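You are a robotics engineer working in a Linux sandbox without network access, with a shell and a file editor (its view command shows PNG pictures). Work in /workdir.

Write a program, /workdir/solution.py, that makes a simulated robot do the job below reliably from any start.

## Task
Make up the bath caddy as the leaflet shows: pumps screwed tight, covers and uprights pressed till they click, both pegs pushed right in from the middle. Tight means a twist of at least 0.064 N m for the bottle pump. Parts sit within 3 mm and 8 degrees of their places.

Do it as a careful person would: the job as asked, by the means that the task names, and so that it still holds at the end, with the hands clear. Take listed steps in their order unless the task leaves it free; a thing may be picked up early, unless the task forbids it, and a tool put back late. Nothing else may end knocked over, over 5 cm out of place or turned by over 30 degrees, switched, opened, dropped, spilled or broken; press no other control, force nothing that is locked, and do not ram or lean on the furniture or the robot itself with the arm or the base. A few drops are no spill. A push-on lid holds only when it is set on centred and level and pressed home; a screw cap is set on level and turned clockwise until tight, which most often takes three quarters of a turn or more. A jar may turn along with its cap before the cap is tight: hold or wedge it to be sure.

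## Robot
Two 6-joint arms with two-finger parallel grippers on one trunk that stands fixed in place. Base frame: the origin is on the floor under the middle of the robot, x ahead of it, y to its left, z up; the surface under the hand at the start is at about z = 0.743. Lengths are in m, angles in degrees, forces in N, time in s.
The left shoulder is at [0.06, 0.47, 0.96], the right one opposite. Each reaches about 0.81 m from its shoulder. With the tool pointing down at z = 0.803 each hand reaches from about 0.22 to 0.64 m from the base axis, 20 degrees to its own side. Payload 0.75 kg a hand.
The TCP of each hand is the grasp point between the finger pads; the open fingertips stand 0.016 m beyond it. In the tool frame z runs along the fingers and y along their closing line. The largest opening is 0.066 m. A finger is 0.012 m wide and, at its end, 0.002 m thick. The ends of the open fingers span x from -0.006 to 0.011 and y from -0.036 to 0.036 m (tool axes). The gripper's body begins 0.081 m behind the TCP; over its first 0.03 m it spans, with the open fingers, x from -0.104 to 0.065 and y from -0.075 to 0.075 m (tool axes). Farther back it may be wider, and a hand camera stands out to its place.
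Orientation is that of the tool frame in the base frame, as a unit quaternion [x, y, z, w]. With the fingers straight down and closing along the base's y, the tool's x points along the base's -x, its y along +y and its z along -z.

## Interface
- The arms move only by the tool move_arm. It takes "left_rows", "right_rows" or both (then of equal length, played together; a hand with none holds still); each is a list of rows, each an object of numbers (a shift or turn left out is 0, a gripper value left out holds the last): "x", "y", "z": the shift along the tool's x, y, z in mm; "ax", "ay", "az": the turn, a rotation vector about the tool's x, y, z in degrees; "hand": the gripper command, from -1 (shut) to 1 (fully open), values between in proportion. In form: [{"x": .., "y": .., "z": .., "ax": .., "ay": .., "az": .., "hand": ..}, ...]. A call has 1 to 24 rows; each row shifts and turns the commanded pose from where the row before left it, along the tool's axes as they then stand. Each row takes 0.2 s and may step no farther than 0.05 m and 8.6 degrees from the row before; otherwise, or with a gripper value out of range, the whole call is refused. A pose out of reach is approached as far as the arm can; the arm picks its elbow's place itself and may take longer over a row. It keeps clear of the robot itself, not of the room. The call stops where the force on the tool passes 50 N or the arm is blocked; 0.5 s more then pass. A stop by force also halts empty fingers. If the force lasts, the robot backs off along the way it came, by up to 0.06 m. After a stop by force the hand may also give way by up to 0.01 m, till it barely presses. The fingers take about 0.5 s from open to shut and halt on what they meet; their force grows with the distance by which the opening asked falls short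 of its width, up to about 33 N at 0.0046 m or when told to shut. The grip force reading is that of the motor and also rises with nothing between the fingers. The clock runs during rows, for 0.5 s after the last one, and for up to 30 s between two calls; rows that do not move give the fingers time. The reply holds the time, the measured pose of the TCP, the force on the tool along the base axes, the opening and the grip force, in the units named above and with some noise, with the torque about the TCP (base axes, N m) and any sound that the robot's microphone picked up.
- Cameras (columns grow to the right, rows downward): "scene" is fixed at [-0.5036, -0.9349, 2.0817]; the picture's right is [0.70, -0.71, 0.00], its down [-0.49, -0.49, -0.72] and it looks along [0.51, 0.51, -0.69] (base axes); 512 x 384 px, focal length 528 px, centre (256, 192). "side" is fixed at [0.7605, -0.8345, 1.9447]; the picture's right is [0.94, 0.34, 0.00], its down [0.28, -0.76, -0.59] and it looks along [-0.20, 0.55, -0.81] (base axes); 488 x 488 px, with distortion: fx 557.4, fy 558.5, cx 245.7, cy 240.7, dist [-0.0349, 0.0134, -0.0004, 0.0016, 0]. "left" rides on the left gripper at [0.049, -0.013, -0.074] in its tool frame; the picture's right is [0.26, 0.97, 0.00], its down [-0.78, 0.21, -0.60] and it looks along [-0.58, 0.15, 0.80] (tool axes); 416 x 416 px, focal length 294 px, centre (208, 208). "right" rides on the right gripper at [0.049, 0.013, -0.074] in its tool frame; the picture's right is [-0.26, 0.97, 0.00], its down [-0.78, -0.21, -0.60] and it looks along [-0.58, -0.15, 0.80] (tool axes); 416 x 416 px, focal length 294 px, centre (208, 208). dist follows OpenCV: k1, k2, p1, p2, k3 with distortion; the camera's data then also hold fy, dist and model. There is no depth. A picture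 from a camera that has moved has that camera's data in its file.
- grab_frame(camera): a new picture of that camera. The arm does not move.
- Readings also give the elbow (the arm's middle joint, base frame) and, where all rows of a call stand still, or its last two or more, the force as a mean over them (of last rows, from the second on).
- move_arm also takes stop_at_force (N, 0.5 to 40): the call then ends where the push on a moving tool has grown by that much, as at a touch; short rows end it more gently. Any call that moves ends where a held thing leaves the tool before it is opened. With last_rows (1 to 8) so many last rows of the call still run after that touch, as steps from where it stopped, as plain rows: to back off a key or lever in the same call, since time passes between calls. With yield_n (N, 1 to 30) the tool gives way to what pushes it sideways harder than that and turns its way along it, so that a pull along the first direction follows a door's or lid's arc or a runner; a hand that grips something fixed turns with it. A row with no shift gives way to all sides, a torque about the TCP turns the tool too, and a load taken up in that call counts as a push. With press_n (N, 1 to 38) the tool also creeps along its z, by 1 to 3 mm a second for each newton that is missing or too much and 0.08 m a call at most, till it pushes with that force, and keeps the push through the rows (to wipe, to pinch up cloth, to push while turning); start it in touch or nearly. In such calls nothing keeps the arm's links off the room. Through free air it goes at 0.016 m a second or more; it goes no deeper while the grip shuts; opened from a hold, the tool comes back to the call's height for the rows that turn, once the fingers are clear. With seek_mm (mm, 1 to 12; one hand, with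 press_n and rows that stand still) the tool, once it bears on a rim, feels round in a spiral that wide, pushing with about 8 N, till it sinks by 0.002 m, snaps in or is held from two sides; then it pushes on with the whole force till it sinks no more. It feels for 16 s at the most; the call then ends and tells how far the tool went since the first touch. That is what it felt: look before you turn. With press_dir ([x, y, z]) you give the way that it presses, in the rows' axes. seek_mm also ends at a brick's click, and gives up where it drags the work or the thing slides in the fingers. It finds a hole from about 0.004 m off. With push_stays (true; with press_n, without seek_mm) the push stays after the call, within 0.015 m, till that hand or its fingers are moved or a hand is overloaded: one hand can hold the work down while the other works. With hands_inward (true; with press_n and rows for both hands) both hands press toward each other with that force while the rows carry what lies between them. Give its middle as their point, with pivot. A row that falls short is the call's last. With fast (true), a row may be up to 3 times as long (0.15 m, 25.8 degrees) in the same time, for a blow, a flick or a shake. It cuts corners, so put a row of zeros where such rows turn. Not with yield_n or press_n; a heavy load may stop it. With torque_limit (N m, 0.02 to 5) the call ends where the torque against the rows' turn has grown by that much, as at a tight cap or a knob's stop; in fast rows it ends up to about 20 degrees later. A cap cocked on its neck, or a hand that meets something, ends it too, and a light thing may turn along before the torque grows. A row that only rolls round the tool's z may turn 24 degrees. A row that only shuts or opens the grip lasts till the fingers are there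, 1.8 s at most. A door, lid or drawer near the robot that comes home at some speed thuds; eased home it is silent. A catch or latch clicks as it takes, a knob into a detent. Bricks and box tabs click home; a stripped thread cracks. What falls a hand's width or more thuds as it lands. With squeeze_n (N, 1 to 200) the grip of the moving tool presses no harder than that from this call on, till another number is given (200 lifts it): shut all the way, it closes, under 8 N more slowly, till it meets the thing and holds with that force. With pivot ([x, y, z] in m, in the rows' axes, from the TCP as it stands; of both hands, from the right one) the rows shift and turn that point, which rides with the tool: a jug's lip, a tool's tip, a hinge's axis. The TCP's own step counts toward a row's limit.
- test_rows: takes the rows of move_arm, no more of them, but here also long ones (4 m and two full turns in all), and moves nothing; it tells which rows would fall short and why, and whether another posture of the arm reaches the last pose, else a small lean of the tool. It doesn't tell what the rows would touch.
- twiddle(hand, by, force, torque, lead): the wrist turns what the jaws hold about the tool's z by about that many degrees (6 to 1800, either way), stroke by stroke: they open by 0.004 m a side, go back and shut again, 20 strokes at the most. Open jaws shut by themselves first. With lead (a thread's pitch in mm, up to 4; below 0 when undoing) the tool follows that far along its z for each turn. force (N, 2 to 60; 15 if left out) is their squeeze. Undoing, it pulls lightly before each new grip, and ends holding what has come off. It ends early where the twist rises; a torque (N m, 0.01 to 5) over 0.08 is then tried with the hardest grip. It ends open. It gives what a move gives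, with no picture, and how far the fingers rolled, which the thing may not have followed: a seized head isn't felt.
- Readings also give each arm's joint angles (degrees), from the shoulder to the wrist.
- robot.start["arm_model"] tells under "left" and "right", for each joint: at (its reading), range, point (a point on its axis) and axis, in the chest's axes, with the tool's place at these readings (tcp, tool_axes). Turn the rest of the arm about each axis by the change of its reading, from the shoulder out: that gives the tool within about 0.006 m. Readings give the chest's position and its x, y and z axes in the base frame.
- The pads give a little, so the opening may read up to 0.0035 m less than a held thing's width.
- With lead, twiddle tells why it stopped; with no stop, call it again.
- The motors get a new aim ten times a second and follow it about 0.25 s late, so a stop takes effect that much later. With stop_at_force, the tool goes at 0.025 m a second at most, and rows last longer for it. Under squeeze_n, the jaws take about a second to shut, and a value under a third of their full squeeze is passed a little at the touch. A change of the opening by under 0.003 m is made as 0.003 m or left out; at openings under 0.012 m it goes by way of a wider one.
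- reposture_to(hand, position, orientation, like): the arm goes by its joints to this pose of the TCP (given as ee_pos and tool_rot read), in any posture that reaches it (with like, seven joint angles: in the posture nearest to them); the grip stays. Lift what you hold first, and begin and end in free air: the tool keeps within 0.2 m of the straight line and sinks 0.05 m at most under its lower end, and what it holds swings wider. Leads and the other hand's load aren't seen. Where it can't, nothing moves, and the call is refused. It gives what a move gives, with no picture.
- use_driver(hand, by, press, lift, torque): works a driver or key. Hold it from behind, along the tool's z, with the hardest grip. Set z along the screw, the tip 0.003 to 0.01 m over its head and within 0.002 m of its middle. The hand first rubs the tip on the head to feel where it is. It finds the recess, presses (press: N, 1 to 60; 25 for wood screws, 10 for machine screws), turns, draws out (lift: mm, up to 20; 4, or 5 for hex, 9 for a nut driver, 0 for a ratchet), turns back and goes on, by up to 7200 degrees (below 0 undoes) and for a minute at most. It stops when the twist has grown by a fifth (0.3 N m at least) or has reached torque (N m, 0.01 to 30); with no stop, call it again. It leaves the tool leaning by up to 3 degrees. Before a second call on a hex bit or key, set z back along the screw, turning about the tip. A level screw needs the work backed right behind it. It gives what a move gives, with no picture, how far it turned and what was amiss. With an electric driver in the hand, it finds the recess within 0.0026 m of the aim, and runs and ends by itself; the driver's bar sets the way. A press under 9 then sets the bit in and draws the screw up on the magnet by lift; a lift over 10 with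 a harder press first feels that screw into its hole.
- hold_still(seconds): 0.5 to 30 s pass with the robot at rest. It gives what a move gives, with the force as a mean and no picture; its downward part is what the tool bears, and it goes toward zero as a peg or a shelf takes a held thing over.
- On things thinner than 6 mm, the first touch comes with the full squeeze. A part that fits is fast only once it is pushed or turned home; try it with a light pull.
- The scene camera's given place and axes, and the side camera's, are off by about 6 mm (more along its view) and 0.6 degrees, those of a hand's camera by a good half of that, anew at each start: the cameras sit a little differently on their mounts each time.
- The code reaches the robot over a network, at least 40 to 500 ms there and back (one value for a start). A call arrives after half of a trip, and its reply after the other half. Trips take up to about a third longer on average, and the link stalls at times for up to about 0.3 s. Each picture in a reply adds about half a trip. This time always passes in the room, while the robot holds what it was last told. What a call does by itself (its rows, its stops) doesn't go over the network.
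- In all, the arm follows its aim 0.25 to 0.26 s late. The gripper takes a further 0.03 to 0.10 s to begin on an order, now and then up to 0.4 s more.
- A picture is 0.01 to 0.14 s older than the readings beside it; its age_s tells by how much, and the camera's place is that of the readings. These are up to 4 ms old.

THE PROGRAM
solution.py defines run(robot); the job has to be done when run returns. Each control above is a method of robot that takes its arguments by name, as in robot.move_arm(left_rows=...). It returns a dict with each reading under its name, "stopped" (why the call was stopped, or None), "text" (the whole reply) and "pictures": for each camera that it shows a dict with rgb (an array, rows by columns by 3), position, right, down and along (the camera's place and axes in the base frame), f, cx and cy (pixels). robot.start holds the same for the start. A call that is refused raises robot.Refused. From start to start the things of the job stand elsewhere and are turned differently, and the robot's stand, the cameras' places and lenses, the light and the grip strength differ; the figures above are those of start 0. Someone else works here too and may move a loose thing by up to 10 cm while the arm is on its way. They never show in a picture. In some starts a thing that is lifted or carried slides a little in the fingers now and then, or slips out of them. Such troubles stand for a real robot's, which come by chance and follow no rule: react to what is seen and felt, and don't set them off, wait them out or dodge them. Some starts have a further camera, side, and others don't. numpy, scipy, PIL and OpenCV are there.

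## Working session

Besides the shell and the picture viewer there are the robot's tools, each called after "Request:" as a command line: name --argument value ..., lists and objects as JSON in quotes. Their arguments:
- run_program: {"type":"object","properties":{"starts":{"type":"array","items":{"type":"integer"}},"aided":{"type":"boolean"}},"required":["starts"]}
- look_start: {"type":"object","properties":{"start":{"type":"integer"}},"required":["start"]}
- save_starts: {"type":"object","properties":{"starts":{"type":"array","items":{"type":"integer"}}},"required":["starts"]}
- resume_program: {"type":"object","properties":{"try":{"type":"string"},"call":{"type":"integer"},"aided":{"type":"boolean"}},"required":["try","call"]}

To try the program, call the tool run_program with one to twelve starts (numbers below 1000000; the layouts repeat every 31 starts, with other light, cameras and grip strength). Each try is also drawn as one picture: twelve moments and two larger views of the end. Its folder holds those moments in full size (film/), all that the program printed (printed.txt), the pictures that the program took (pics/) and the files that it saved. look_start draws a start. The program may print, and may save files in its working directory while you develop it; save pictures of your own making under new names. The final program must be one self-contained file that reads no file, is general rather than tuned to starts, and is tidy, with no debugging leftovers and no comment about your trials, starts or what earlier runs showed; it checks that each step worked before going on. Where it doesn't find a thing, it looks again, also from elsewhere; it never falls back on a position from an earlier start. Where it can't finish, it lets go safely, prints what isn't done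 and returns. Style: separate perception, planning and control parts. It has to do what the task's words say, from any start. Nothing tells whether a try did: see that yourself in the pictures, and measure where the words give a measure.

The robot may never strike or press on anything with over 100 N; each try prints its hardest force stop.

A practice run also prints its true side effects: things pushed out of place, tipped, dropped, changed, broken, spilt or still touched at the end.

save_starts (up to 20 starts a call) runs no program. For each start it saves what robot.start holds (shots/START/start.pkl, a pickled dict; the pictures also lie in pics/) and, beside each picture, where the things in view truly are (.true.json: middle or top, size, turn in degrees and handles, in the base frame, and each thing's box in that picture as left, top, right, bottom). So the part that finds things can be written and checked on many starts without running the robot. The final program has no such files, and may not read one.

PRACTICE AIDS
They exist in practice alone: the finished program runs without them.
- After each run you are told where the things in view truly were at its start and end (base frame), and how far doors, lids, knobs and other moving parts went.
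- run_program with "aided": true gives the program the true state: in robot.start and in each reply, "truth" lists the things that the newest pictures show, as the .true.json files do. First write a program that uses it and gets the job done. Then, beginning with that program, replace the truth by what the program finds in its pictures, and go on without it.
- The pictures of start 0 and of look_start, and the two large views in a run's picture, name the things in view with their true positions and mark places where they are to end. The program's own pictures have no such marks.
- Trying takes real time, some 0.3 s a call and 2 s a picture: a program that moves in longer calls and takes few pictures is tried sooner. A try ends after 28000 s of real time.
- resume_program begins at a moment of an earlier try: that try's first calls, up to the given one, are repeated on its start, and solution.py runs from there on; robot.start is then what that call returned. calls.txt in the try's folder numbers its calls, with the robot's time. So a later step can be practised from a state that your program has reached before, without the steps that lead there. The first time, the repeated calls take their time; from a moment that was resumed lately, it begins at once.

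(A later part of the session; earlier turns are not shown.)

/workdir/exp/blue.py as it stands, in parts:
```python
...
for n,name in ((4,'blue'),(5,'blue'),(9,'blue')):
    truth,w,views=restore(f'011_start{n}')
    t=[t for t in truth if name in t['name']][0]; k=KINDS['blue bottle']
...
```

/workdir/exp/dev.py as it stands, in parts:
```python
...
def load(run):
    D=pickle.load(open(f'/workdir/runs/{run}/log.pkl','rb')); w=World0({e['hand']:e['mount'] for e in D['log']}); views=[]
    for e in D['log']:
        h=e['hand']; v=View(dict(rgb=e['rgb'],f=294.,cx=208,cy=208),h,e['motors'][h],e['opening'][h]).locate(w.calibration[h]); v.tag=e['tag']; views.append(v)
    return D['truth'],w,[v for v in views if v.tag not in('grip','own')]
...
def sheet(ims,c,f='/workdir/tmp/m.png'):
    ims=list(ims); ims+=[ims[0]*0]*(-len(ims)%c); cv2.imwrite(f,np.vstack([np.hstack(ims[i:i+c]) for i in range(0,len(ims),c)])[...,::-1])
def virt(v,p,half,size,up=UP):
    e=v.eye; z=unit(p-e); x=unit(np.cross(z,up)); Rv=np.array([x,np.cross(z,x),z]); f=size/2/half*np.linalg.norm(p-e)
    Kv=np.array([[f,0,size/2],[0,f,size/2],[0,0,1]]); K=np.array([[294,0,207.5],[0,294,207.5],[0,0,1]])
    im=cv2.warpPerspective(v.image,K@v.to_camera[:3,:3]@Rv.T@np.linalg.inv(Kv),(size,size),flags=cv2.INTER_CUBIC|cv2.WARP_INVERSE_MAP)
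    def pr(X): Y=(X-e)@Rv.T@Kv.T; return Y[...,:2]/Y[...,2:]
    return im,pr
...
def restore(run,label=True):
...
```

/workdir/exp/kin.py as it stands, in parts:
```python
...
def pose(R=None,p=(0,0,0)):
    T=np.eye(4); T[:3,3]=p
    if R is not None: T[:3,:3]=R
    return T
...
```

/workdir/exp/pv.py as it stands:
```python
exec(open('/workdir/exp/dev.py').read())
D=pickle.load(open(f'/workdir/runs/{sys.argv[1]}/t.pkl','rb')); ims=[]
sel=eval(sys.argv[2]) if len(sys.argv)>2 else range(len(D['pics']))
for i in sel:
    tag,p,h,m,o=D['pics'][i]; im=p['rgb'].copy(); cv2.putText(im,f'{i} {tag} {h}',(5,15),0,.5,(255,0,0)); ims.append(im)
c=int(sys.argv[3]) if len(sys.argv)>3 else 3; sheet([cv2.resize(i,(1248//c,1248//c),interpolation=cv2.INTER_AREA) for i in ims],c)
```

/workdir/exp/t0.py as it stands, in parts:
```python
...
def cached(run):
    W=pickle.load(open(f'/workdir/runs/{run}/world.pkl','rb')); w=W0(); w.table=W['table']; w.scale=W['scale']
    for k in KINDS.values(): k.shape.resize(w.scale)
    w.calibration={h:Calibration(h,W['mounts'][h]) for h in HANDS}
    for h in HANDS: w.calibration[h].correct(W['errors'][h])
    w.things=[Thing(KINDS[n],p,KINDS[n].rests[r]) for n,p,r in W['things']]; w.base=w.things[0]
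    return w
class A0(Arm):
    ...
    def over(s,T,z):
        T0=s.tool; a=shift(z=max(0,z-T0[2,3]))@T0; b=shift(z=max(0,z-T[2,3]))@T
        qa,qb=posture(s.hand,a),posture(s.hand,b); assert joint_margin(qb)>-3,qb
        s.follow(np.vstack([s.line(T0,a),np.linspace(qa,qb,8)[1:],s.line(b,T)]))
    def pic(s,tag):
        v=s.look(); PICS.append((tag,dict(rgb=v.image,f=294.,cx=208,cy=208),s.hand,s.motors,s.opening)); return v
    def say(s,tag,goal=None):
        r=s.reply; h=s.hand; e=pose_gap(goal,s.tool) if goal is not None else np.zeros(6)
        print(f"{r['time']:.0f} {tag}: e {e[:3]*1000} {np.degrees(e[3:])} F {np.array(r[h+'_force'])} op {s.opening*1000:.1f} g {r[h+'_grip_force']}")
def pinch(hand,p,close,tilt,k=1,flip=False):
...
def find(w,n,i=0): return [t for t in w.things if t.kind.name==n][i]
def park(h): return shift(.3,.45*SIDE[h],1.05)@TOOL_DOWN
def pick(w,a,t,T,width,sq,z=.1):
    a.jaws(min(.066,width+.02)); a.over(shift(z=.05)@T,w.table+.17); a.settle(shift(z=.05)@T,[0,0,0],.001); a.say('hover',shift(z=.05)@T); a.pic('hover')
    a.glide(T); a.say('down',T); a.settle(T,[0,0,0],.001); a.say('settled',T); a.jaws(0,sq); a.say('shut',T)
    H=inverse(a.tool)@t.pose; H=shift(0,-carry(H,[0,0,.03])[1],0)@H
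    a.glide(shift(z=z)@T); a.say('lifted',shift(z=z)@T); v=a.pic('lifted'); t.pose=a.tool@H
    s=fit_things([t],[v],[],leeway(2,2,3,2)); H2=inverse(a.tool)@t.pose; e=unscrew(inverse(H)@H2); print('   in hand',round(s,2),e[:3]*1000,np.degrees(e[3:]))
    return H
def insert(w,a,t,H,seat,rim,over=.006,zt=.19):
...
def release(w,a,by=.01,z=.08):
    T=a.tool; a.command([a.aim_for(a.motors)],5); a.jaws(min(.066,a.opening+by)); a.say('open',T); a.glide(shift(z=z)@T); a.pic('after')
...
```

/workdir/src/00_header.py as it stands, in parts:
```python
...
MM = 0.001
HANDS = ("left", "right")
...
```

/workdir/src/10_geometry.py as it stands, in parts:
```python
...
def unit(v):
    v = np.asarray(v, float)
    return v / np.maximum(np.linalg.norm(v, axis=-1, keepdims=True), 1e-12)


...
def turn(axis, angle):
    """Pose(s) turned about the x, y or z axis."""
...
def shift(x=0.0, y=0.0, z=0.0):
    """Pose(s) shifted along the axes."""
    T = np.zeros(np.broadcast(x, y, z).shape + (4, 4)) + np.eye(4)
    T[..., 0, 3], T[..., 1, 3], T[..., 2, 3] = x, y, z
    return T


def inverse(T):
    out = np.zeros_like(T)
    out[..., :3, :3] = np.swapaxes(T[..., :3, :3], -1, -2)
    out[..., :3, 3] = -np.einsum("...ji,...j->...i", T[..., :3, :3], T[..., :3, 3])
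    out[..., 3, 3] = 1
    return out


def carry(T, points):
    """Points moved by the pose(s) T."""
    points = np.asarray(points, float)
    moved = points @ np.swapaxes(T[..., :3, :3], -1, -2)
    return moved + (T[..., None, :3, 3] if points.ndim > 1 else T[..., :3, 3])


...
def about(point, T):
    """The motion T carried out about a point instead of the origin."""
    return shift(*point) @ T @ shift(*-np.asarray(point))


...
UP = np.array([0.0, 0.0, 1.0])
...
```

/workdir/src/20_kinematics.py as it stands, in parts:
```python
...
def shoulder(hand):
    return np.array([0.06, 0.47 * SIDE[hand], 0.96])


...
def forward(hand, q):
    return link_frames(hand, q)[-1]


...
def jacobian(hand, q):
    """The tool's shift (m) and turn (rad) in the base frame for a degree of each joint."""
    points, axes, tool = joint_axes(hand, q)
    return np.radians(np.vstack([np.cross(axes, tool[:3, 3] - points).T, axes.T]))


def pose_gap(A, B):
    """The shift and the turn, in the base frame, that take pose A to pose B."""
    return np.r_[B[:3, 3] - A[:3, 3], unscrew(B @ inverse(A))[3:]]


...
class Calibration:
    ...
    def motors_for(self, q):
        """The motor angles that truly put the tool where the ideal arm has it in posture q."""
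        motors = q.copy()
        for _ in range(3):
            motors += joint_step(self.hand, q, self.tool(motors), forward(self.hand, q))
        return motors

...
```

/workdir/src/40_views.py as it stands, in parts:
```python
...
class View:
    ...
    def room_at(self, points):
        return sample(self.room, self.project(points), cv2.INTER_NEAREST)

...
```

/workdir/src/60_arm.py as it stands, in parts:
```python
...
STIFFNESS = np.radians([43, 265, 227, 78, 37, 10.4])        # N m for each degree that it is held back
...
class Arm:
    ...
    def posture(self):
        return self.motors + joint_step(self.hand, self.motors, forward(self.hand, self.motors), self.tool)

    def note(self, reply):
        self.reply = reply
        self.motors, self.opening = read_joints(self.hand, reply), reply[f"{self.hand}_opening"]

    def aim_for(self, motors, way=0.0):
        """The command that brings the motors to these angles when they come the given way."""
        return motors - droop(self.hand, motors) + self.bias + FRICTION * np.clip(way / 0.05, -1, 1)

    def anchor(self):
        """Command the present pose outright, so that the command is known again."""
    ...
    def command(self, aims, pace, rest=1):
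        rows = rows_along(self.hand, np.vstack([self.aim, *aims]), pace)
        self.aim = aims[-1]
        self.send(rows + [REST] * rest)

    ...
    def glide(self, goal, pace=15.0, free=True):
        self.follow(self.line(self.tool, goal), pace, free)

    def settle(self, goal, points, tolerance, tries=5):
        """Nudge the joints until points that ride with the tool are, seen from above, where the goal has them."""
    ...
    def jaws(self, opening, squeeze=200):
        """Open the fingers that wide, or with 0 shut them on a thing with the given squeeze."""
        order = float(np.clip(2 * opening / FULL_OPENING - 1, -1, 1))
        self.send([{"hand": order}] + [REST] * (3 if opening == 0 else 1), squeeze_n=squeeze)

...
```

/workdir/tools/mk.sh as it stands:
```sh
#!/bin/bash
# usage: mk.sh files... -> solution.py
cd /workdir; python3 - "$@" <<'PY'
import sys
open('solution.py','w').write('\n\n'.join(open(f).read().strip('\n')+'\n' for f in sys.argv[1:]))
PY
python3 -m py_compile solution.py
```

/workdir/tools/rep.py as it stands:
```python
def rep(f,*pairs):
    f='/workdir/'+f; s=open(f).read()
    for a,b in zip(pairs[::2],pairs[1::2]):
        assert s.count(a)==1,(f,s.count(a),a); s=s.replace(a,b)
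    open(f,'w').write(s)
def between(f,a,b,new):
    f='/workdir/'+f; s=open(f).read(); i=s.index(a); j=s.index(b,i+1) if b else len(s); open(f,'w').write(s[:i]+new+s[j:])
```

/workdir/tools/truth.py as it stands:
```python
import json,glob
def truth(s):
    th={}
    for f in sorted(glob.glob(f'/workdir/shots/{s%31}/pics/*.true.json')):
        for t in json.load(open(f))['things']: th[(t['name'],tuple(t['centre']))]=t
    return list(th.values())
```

Request:
resume_program --try "015_start0" --call 147

```text
start 0: the program ran to its end; ended at 306 s after 37 calls; force stops 0; side effects: none; picture: runs/017_start0/film.png
truly, at the start (base frame, m): caddy base middle [0.416, -0.022, 0.758], turned -1.0 degrees; blue refill bottle middle [0.529, 0.121, 0.789], turned 22.0 degrees; pink refill bottle middle [0.634, 0.449, 0.789], turned 38.0 degrees; green refill bottle middle [0.523, 0.343, 0.789], turned -38.0 degrees; yellow refill bottle middle [0.566, 0.236, 0.789], turned 127.0 degrees; orange wrapped soap middle [0.685, -0.436, 0.774], turned 140.0 degrees; black wrapped soap middle [0.407, -0.526, 0.774], turned 5.0 degrees; wooden bath token middle [0.594, -0.382, 0.783], turned -86.0 degrees; caddy handle middle [0.356, -0.286, 0.75], turned -84.0 degrees; locking peg middle [0.525, -0.429, 0.752], turned 65.0 degrees; locking peg middle [0.5, -0.319, 0.752], turned 123.0 degrees; bottle pump middle [0.524, 0.458, 0.757], turned -26.0 degrees; clear pump cover middle [0.393, 0.147, 0.77], turned -110.0 degrees; bottle pump middle [0.416, 0.298, 0.757], turned -171.0 degrees; clear pump cover middle [0.311, 0.194, 0.763], turned 74.0 degrees; bottle pump middle [0.454, 0.224, 0.8], turned -86.0 degrees
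truly, at the end (base frame, m): caddy base middle [0.415, -0.025, 0.758], turned 0.0 degrees; blue refill bottle middle [0.529, 0.121, 0.789], turned 22.0 degrees; pink refill bottle middle [0.634, 0.449, 0.789], turned 38.0 degrees; green refill bottle middle [0.35, -0.064, 0.795], turned -90.0 degrees; yellow refill bottle middle [0.566, 0.236, 0.789], turned 127.0 degrees; orange wrapped soap middle [0.685, -0.436, 0.774], turned 140.0 degrees; black wrapped soap middle [0.415, -0.063, 0.781], turned 0.0 degrees; wooden bath token middle [0.415, -0.025, 0.786], turned 0.0 degrees; caddy handle middle [0.356, -0.286, 0.75], turned -84.0 degrees; locking peg middle [0.525, -0.429, 0.752], turned 65.0 degrees; locking peg middle [0.5, -0.319, 0.752], turned 123.0 degrees; bottle pump middle [0.534, 0.454, 0.757], turned -23.0 degrees; clear pump cover middle [0.393, 0.147, 0.77], turned -110.0 degrees; bottle pump middle [0.416, 0.298, 0.757], turned -171.0 degrees; clear pump cover middle [0.311, 0.194, 0.763], turned 74.0 degrees; bottle pump middle [0.454, 0.224, 0.8], turned -86.0 degrees
shut q -164.0 tz -0.02 g 33.2 op 25.2 [ 0.2 -0.1  0. ]
 q 75.0 tz 0.13 g 32.5 op 24.9 [-0.3 -0.6 -0.5]
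 q 79.5 tz 0.08 g 32.8 op 24.9 [-0.3 -0.5 -0.5]
 q 83.7 tz 0.08 g 32.4 op 24.9 [-0.2 -0.4 -0.5]
 q 87.6 tz 0.11 g 32.0 op 24.9 [-0.1 -0.3 -0.5]
 q 91.5 tz 0.14 g 33.2 op 24.9 [-0.3 -0.4 -0.5]
 q 95.6 tz 0.11 g 33.0 op 24.9 [-0.4 -0.5 -0.5]
 q 99.4 tz 0.12 g 32.7 op 24.9 [-0.3 -0.4 -0.5]
 q 103.5 tz 0.20 g 33.4 op 24.9 [-0.7 -0.7 -0.5]
 q 107.4 tz 0.17 g 32.8 op 24.9 [-0.7 -0.8 -0.4]
 q 111.5 tz 0.20 g 32.5 op 24.9 [-0.7 -0.7 -0.4]
 q 115.2 tz 0.21 g 32.6 op 24.9 [-0.7 -0.7 -0.4]
 q 119.6 tz 0.19 g 32.8 op 24.9 [-0.7 -0.8 -0.4]
 q 123.5 tz 0.22 g 32.8 op 24.9 [-0.7 -0.7 -0.4]
 q 126.9 tz 0.38 g 32.9 op 25.2 [-0.8 -0.6 -0.3]
 q 131.3 tz 0.27 g 33.2 op 25.2 [-0.9  0.6 -0.3]
 q 135.5 tz 0.09 g 31.9 op 24.9 [-0.6  0.9 -0.3]
 q 139.5 tz 0.19 g 31.3 op 24.6 [-1.   1.5 -0.2]
 q 143.1 tz 0.28 g 31.0 op 24.4 [-1.1  1.1 -0.3]
 q 147.3 tz 0.27 g 30.2 op 24.1 [-1.   1.7 -0.3]
 q 151.7 tz 0.12 g 27.4 op 23.5 [-1.3  0.8 -0.5]
 q 155.5 tz 0.08 g 25.5 op 0.0 [-1.2  2.2  0. ] ng left the tool; the commanded pose is now the measured one
```

```bash
cd /workdir; cat > exp/pv2.py <<'E'
exec(open('/workdir/exp/dev.py').read())
D=pickle.load(open(f'/workdir/runs/{sys.argv[1]}/t.pkl','rb')); ims=[]
for i in eval(sys.argv[2]):
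    tag,p,h,m,o=D['pics'][i]; im=p['rgb'][40:290,100:350].copy(); cv2.putText(im,f'{i} {tag}',(5,15),0,.5,(255,0,0)); ims.append(im)
sheet(ims,5)
E
python3 exp/pv2.py 017_start0 'range(1,11)'
```

```text
(no output)
```

View /workdir/tmp/m.png

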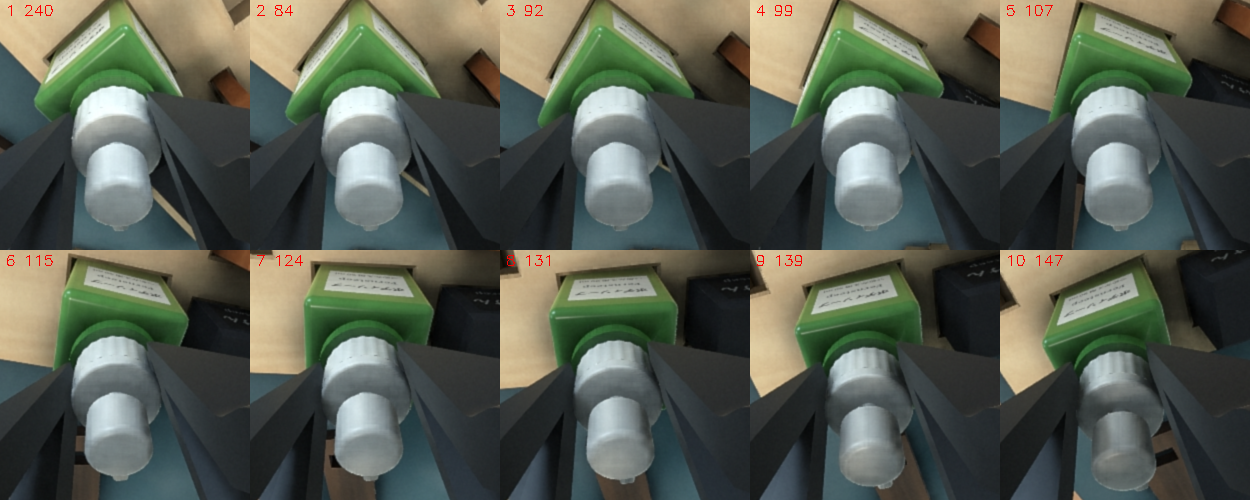

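```bash
cd /workdir && cat > exp/t3.py <<'E'
def push(a,T,forces):
    m=a.calibration.motors_for(posture(a.hand,T))
    for F in forces:
        tau=np.degrees(jacobian(a.hand,m))[:3].T@(-F*UP)
        a.command([a.aim_for(m,tau)+tau/STIFFNESS],4,rest=2); a.say(f'push {F}',T)
    a.command([a.aim_for(a.motors)],8); a.say('relaxed',T)
def test(robot):
    w=cached('011_start0'); k=w.scale*MM; A={h:A0(robot,h,w.calibration[h]) for h in HANDS}
    for t,p in zip(w.things,pickle.load(open('/workdir/runs/013_start0/poses.pkl','rb'))): t.pose=p
    a=A['right']; T=a.tool
    def tq(tag):
        r=a.reply; e=pose_gap(T,a.tool)[:3]*1000; print(tag,'q %.1f tz %.2f g %.1f op %.1f'%(a.motors[5],r['right_wrist_torque'][2],r['right_grip_force'],a.opening*1000),e,*[l[:70] for l in r['text'].split('\n') if l and not l.startswith(('time','left','right','chest'))])
    def go(step,n,**o):
        a.note(robot.move_arm(right_rows=[dict(az=step,z=step/110)]*n,**o)); tq(''); return a.reply['stopped']
    a.jaws(0); tq('shut')
    go(13.,24,torque_limit=.06); a.pic('1')
    for lim in (.1,.13,.13): go(2.,10,torque_limit=lim); a.pic('2')
    a.jaws(.042); a.anchor(); a.over(park('right'),.92)
    a=A['left']; t=find(w,'cover',3); assert t.pose[2,2]>.9; p=carry(t.pose,[0,0,36*k])
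    w.base.pose=about(w.base.pose[:3,3],turn('z',1))@shift(-.001,-.003)@w.base.pose
    H=pick(w,a,t,pinch('left',p,np.cross(UP,p-shoulder('left')),30),.04,10,.09)
    S=max((w.base.pose@shift(62*k,38*k,(6.3+65.7)*k)@turn('z',y) for y in range(0,360,10)),key=lambda S:np.nan_to_num(-abs(posture('left',S@inverse(H))[3]),nan=-999))
    insert(w,a,t,H,S,48*k,over=.002,zt=.2); a.pic('on'); release(w,a); a.over(park('left'),.9)
    S=w.base.pose@shift(62*k,38*k,(6.3+65.7)*k)
    a=A['right']; a.jaws(.016); p=carry(S,[0,0,50.4*k+.0086]); T=pinch('right',p,np.cross(UP,p-shoulder('right')),0)
    a.over(shift(z=.02)@T,w.table+.18); a.pic('before'); a.glide(T,4,free=False); a.say('touch',T)
    push(a,T,(4,8,12,16,20,25,30,35)); a.glide(shift(z=.03)@T); a.pic('after')
    pickle.dump([t.pose for t in w.things],open('poses.pkl','wb'))
E
tools/mk.sh src/[0-4]*.py src/60_arm.py exp/t0.py exp/t3.py
```

```text
(no output)
```

Request:
resume_program --try "015_start0" --call 147

```text
start 0: the program crashed; ended at 313 s after 18 calls; force stops 0; side effects: none; picture: runs/018_start0/film.png
truly, at the start (base frame, m): caddy base middle [0.416, -0.022, 0.758], turned -1.0 degrees; blue refill bottle middle [0.529, 0.121, 0.789], turned 22.0 degrees; pink refill bottle middle [0.634, 0.449, 0.789], turned 38.0 degrees; green refill bottle middle [0.523, 0.343, 0.789], turned -38.0 degrees; yellow refill bottle middle [0.566, 0.236, 0.789], turned 127.0 degrees; orange wrapped soap middle [0.685, -0.436, 0.774], turned 140.0 degrees; black wrapped soap middle [0.407, -0.526, 0.774], turned 5.0 degrees; wooden bath token middle [0.594, -0.382, 0.783], turned -86.0 degrees; caddy handle middle [0.356, -0.286, 0.75], turned -84.0 degrees; locking peg middle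 [0.525, -0.429, 0.752], turned 65.0 degrees; locking peg middle [0.5, -0.319, 0.752], turned 123.0 degrees; bottle pump middle [0.524, 0.458, 0.757], turned -26.0 degrees; clear pump cover middle [0.393, 0.147, 0.77], turned -110.0 degrees; bottle pump middle [0.416, 0.298, 0.757], turned -171.0 degrees; clear pump cover middle [0.311, 0.194, 0.763], turned 74.0 degrees; bottle pump middle [0.454, 0.224, 0.8], turned -86.0 degrees
truly, at the end (base frame, m): caddy base middle [0.416, -0.021, 0.758], turned -1.0 degrees; blue refill bottle middle [0.529, 0.121, 0.789], turned 22.0 degrees; pink refill bottle middle [0.634, 0.449, 0.789], turned 38.0 degrees; green refill bottle middle [0.352, -0.058, 0.795], turned -91.0 degrees; yellow refill bottle middle [0.566, 0.236, 0.789], turned 127.0 degrees; orange wrapped soap middle [0.685, -0.436, 0.774], turned 140.0 degrees; black wrapped soap middle [0.416, -0.06, 0.781], turned -1.0 degrees; wooden bath token middle [0.417, -0.021, 0.786], turned -1.0 degrees; caddy handle middle [0.356, -0.286, 0.75], turned -84.0 degrees; locking peg middle [0.525, -0.429, 0.752], turned 65.0 degrees; locking peg middle [0.5, -0.319, 0.752], turned 123.0 degrees; bottle pump middle [0.534, 0.454, 0.757], turned -23.0 degrees; clear pump cover middle [0.393, 0.147, 0.77], turned -110.0 degrees; bottle pump middle [0.416, 0.298, 0.757], turned -171.0 degrees; clear pump cover middle [0.311, 0.194, 0.763], turned 74.0 degrees; bottle pump middle [0.454, 0.224, 0.8], turned -86.0 degrees
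shut q -164.0 tz -0.02 g 33.2 op 25.2 [ 0.2 -0.1  0. ]
 q 125.1 tz -0.12 g 33.0 op 25.2 [-1.   0.5 -0.9] stopped in row 23 (right hand): the torque grew by the amount asked; t
 q 128.9 tz -0.07 g 33.1 op 25.2 [-1.2  0.6 -0.8] stopped in row 3 (right hand): the torque grew by the amount asked; th
 q 130.6 tz -0.11 g 33.3 op 25.2 [-1.8  1.2 -0.8] stopped in row 3 (right hand): the torque grew by the amount asked; th
 q 150.0 tz 0.20 g 29.3 op 24.1 [-1.8  1.6 -0.6]
313 hover: e [ 0.6 -0.3 -0.3] [-0.3  0.1  0.1] F [ 3.2 -4.7 -4. ] op 60.5 g 0.0
Traceback (most recent call last):
  File "solution.py", line 1194, in run
    try: test(robot)
         ~~~~^^^^^^^
  File "solution.py", line 1218, in test
    H=pick(w,a,t,pinch('left',p,np.cross(UP,p-shoulder('left')),30),.04,10,.09)
  File "solution.py", line 1176, in pick
    a.glide(T); a.say('down',T); a.settle(T,[0,0,0],.001); a.say('settled',T); a.jaws(0,sq); a.say('shut',T)
    ~~~~~~~^^^
  File "solution.py", line 1112, in glide
    self.follow(self.line(self.tool, goal), pace, free)
                ~~~~~~~~~^^^^^^^^^^^^^^^^^
  File "solution.py", line 1108, in line
    raise Trouble(f"the {self.hand} arm does not reach")
<run_path>.Trouble: the left arm does not reach
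```

```bash
cd /workdir && tail -6 runs/018_start0/calls.txt; PYTHONPATH=tools python3 - <<'E'
from rep import *
between('exp/t3.py',"    a=A['right']; T=a.tool","    a=A['left']; t=find","")
rep('exp/t3.py',"shoulder('left')),30)","shoulder('left')),12)","    w.base.pose=about(w.base.pose[:3,3],turn('z',1))@shift(-.001,-.003)@w.base.pose\n","")
E
tools/mk.sh src/[0-4]*.py src/60_arm.py exp/t0.py exp/t3.py
```

```text
160 301.1 s reposture_to
161 305.9 s move_arm
162 307.1 s move_arm
163 310.9 s move_arm
164 313.0 s move_arm
165 313.1 s grab_frame
```

Request:
resume_program --try "018_start0" --call 162

```text
start 0: the program ran to its end; ended at 410 s after 53 calls; force stops 0; side effects: none; picture: runs/019_start0/film.png
truly, at the start (base frame, m): caddy base middle [0.416, -0.022, 0.758], turned -1.0 degrees; blue refill bottle middle [0.529, 0.121, 0.789], turned 22.0 degrees; pink refill bottle middle [0.634, 0.449, 0.789], turned 38.0 degrees; green refill bottle middle [0.523, 0.343, 0.789], turned -38.0 degrees; yellow refill bottle middle [0.566, 0.236, 0.789], turned 127.0 degrees; orange wrapped soap middle [0.685, -0.436, 0.774], turned 140.0 degrees; black wrapped soap middle [0.407, -0.526, 0.774], turned 5.0 degrees; wooden bath token middle [0.594, -0.382, 0.783], turned -86.0 degrees; caddy handle middle [0.356, -0.286, 0.75], turned -84.0 degrees; locking peg middle [0.525, -0.429, 0.752], turned 65.0 degrees; locking peg middle [0.5, -0.319, 0.752], turned 123.0 degrees; bottle pump middle [0.524, 0.458, 0.757], turned -26.0 degrees; clear pump cover middle [0.393, 0.147, 0.77], turned -110.0 degrees; bottle pump middle [0.416, 0.298, 0.757], turned -171.0 degrees; clear pump cover middle [0.311, 0.194, 0.763], turned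 74.0 degrees; bottle pump middle [0.454, 0.224, 0.8], turned -86.0 degrees
truly, at the end (base frame, m): caddy base middle [0.416, -0.021, 0.758], turned -1.0 degrees; blue refill bottle middle [0.529, 0.121, 0.789], turned 22.0 degrees; pink refill bottle middle [0.634, 0.449, 0.789], turned 38.0 degrees; green refill bottle middle [0.351, -0.059, 0.795], turned -91.0 degrees; yellow refill bottle middle [0.566, 0.236, 0.789], turned 127.0 degrees; orange wrapped soap middle [0.685, -0.436, 0.774], turned 140.0 degrees; black wrapped soap middle [0.415, -0.06, 0.781], turned -1.0 degrees; wooden bath token middle [0.417, -0.021, 0.786], turned -1.0 degrees; caddy handle middle [0.356, -0.286, 0.75], turned -84.0 degrees; locking peg middle [0.525, -0.429, 0.752], turned 65.0 degrees; locking peg middle [0.5, -0.319, 0.752], turned 123.0 degrees; bottle pump middle [0.534, 0.454, 0.757], turned -23.0 degrees; clear pump cover middle [0.351, -0.059, 0.846], turned -128.0 degrees; bottle pump middle [0.416, 0.298, 0.757], turned -171.0 degrees; clear pump cover middle [0.311, 0.194, 0.763], turned 74.0 degrees; bottle pump middle [0.454, 0.224, 0.8], turned -86.0 degrees
316 hover: e [-0.4  0.4 -0.4] [0.1 0.1 0.2] F [-1.4  2.6 -1.9] op 60.5 g 0.1
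318 down: e [-0.9  0.8 -1.4] [ 0.2  0.2 -0.1] F [-1.4  0.4  3.4] op 60.5 g 0.1
328 settled: e [ 0.9 -0.9  1.5] [ 0.1  0.1 -0.1] F [-2.7  2.5 -0.9] op 60.5 g 0.2
332 shut: e [ 1.4 -1.7  1.7] [-0.1 -0.1 -0.1] F [-1.8  0.5 -0.2] op 38.9 g 9.1
334 lifted: e [-0.6 -0.5 -1.3] [ 0.   0.3 -0.2] F [ 1.2 -1.1 -5.3] op 38.9 g 9.1
   in hand 0.88 [-0.3  0.3 -0.1] [-0.1 -0.4 -0.6]
341 top: e [-0.8  0.2 -2.5] [0.2 0.3 0.1] F [0.7 1.3 1.6] op 38.9 g 9.3
350 top settled: e [-0.9  0.8 -1.1] [0.2 0.2 0.1] F [-6.8 12.  -2.8] op 38.9 g 8.7
   base 0.8 [0.4 0.1 0. ] [ 0.  -0.   0.1]
   held 0.82 [-0.1  0.  -0.3] [-0.2 -0.2 -0.9]
359 top again: e [ 0.4 -0.7  2.9] [-0.1 -0.5  0. ] F [ 10.5 -17.3   0.2] op 38.9 g 9.4
362 in 43: e [-1.8 -0.5 39.7] [-0.   0.2 -0.1] F [ 10.1 -17.3   0.7] op 38.9 g 9.1
365 in 16: e [-1.5 -0.7 17.2] [-0.2  0.1  0. ] F [ 1.2 -4.2  2.9] op 38.9 g 9.7
368 in 0: e [-0.9 -0.6  2.6] [-0.3 -0.2 -0. ] F [ 0.1 -0.5  2.7] op 38.9 g 9.7
370 in -2: e [ 0.3 -1.  -1.1] [-0.4 -0.3  0.1] F [  5.8 -12.    5.1] op 38.6 g 8.9
374 open: e [-0.7 -0.5  0.2] [-0.1  0.3  0. ] F [ 1.4 -3.2 -0.6] op 48.7 g 0.2
389 touch: e [1.  0.7 3.2] [ 0.2 -0.  -0.2] F [5.3 6.6 8.9] op 16.2 g 0.1
391 push 4: e [0.6 0.2 3.2] [ 0.5 -0.2 -0.2] F [-0.7 -1.4 10.6] op 16.2 g 0.0
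   EXTRA ['heard: snap']
393 push 8: e [0.7 0.2 2.4] [ 0.4 -0.2 -0.2] F [ 0.6  0.2 13.6] op 16.2 g 0.1
395 push 12: e [0.8 0.3 2.4] [ 0.5 -0.2 -0.2] F [ 2.5  3.3 17.6] op 16.0 g 0.0
397 push 16: e [0.5 0.1 2.3] [ 0.6 -0.2 -0.2] F [-0.9 -1.9 20.4] op 16.2 g 0.1
398 push 20: e [ 0.5 -0.   2.4] [ 0.5 -0.3 -0.2] F [-2.1 -2.3 23.1] op 16.2 g 0.1
401 push 25: e [ 0.5 -0.   2.3] [ 0.5 -0.3 -0.2] F [-2.5 -3.9 27.9] op 16.2 g 0.0
403 push 30: e [0.9 0.3 2.3] [ 0.6 -0.4 -0.2] F [ 1.6  3.6 34.4] op 16.0 g 0.0
405 push 35: e [0.8 0.5 2.3] [ 0.7 -0.3 -0.2] F [ 1.7  1.7 38.2] op 16.2 g 0.0
408 relaxed: e [0.3 0.9 2.3] [ 0.8 -0.2 -0.3] F [2.2 5.1 2. ] op 16.0 g 0.1
```

```bash
cd /workdir
PYTHONPATH=tools python3 - <<'E'
from truth import truth
print([(s,*[t for t in truth(s) if t['name']=='caddy base'][0]['centre'][:2],[t for t in truth(s) if t['name']=='caddy base'][0]['yaw']) for s in range(31)])
E
ls pics tmp | head -40
```

```text
[(0, 0.416, -0.022, -1.0), (1, 0.431, 0.003, -4.0), (2, 0.463, -0.024, -89.0), (3, 0.47, -0.002, -92.0), (4, 0.522, -0.032, -96.0), (5, 0.469, -0.065, 17.0), (6, 0.579, -0.076, -88.0), (7, 0.452, 0.004, -85.0), (8, 0.497, 0.066, -89.0), (9, 0.425, 0.005, -17.0), (10, 0.506, 0.031, 6.0), (11, 0.474, -0.013, -95.0), (12, 0.44, 0.016, -20.0), (13, 0.417, -0.136, -2.0), (14, 0.474, 0.051, -88.0), (15, 0.48, -0.079, 89.0), (16, 0.423, -0.043, 93.0), (17, 0.538, 0.026, -90.0), (18, 0.435, 0.109, -3.0), (19, 0.336, -0.08, -99.0), (20, 0.53, -0.144, -171.0), (21, 0.515, 0.06, 7.0), (22, 0.401, 0.019, 5.0), (23, 0.494, 0.047, 159.0), (24, 0.414, 0.049, -177.0), (25, 0.443, 0.102, -88.0), (26, 0.5, -0.032, -58.0), (27, 0.509, 0.007, -9.0), (28, 0.479, -0.004, -96.0), (29, 0.518, -0.067, -84.0), (30, 0.532, -0.024, -88.0)]
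pics:

tmp:
a.png
b.png
basefit.pkl
c.png
m.png
m1.png
m_scene0.png
m_scene1.png
m_scene2.png
m_side0.png
m_side1.png
m_side2.png
o_0.png
o_1.png
o_10.png
o_2.png
o_3.png
o_4.png
o_5.png
o_6.png
o_7.png
o_8.png
o_9.png
things0.pkl
```

```bash
cd /workdir && export OMP_NUM_THREADS=1 && cat > exp/cov.py <<'E'
exec(open('/workdir/exp/dev.py').read())
ims=[]
for n in (0,5,8,9):
    truth,w,views=restore(f'011_start{n}',False)
    for th in [t for t in w.things if t.kind.name=='cover' and t.pose[2,2]<.5][:2]:
        for z,s in ((0,-1),(.0504*w.scale,1)):
            p=carry(th.pose,[0,0,z]); vs=sorted([v for v in views if v.room_at(p[None])[0]>20],key=lambda v:-s*unit(v.eye-p)@th.pose[:3,2])
            for v in vs[:2]:
                im=virt(v,th.middle,.04,150)[0]; cv2.putText(im,'%s %.2f'%('top' if z else 'bot',s*unit(v.eye-p)@th.pose[:3,2]),(2,12),0,.4,(255,255,0)); ims.append(im)
sheet(ims,8)
E
python3 exp/cov.py; cp tmp/m.png tmp/a.png; python3 exp/pv.py 019_start0 'range(7)' 7;  python3 -c "
import cv2,numpy as np
a,b=cv2.imread('tmp/a.png'),cv2.imread('tmp/m.png'); cv2.imwrite('tmp/m.png',np.vstack([a,b[:,:1200]]))"
```

```text
(no output)
```

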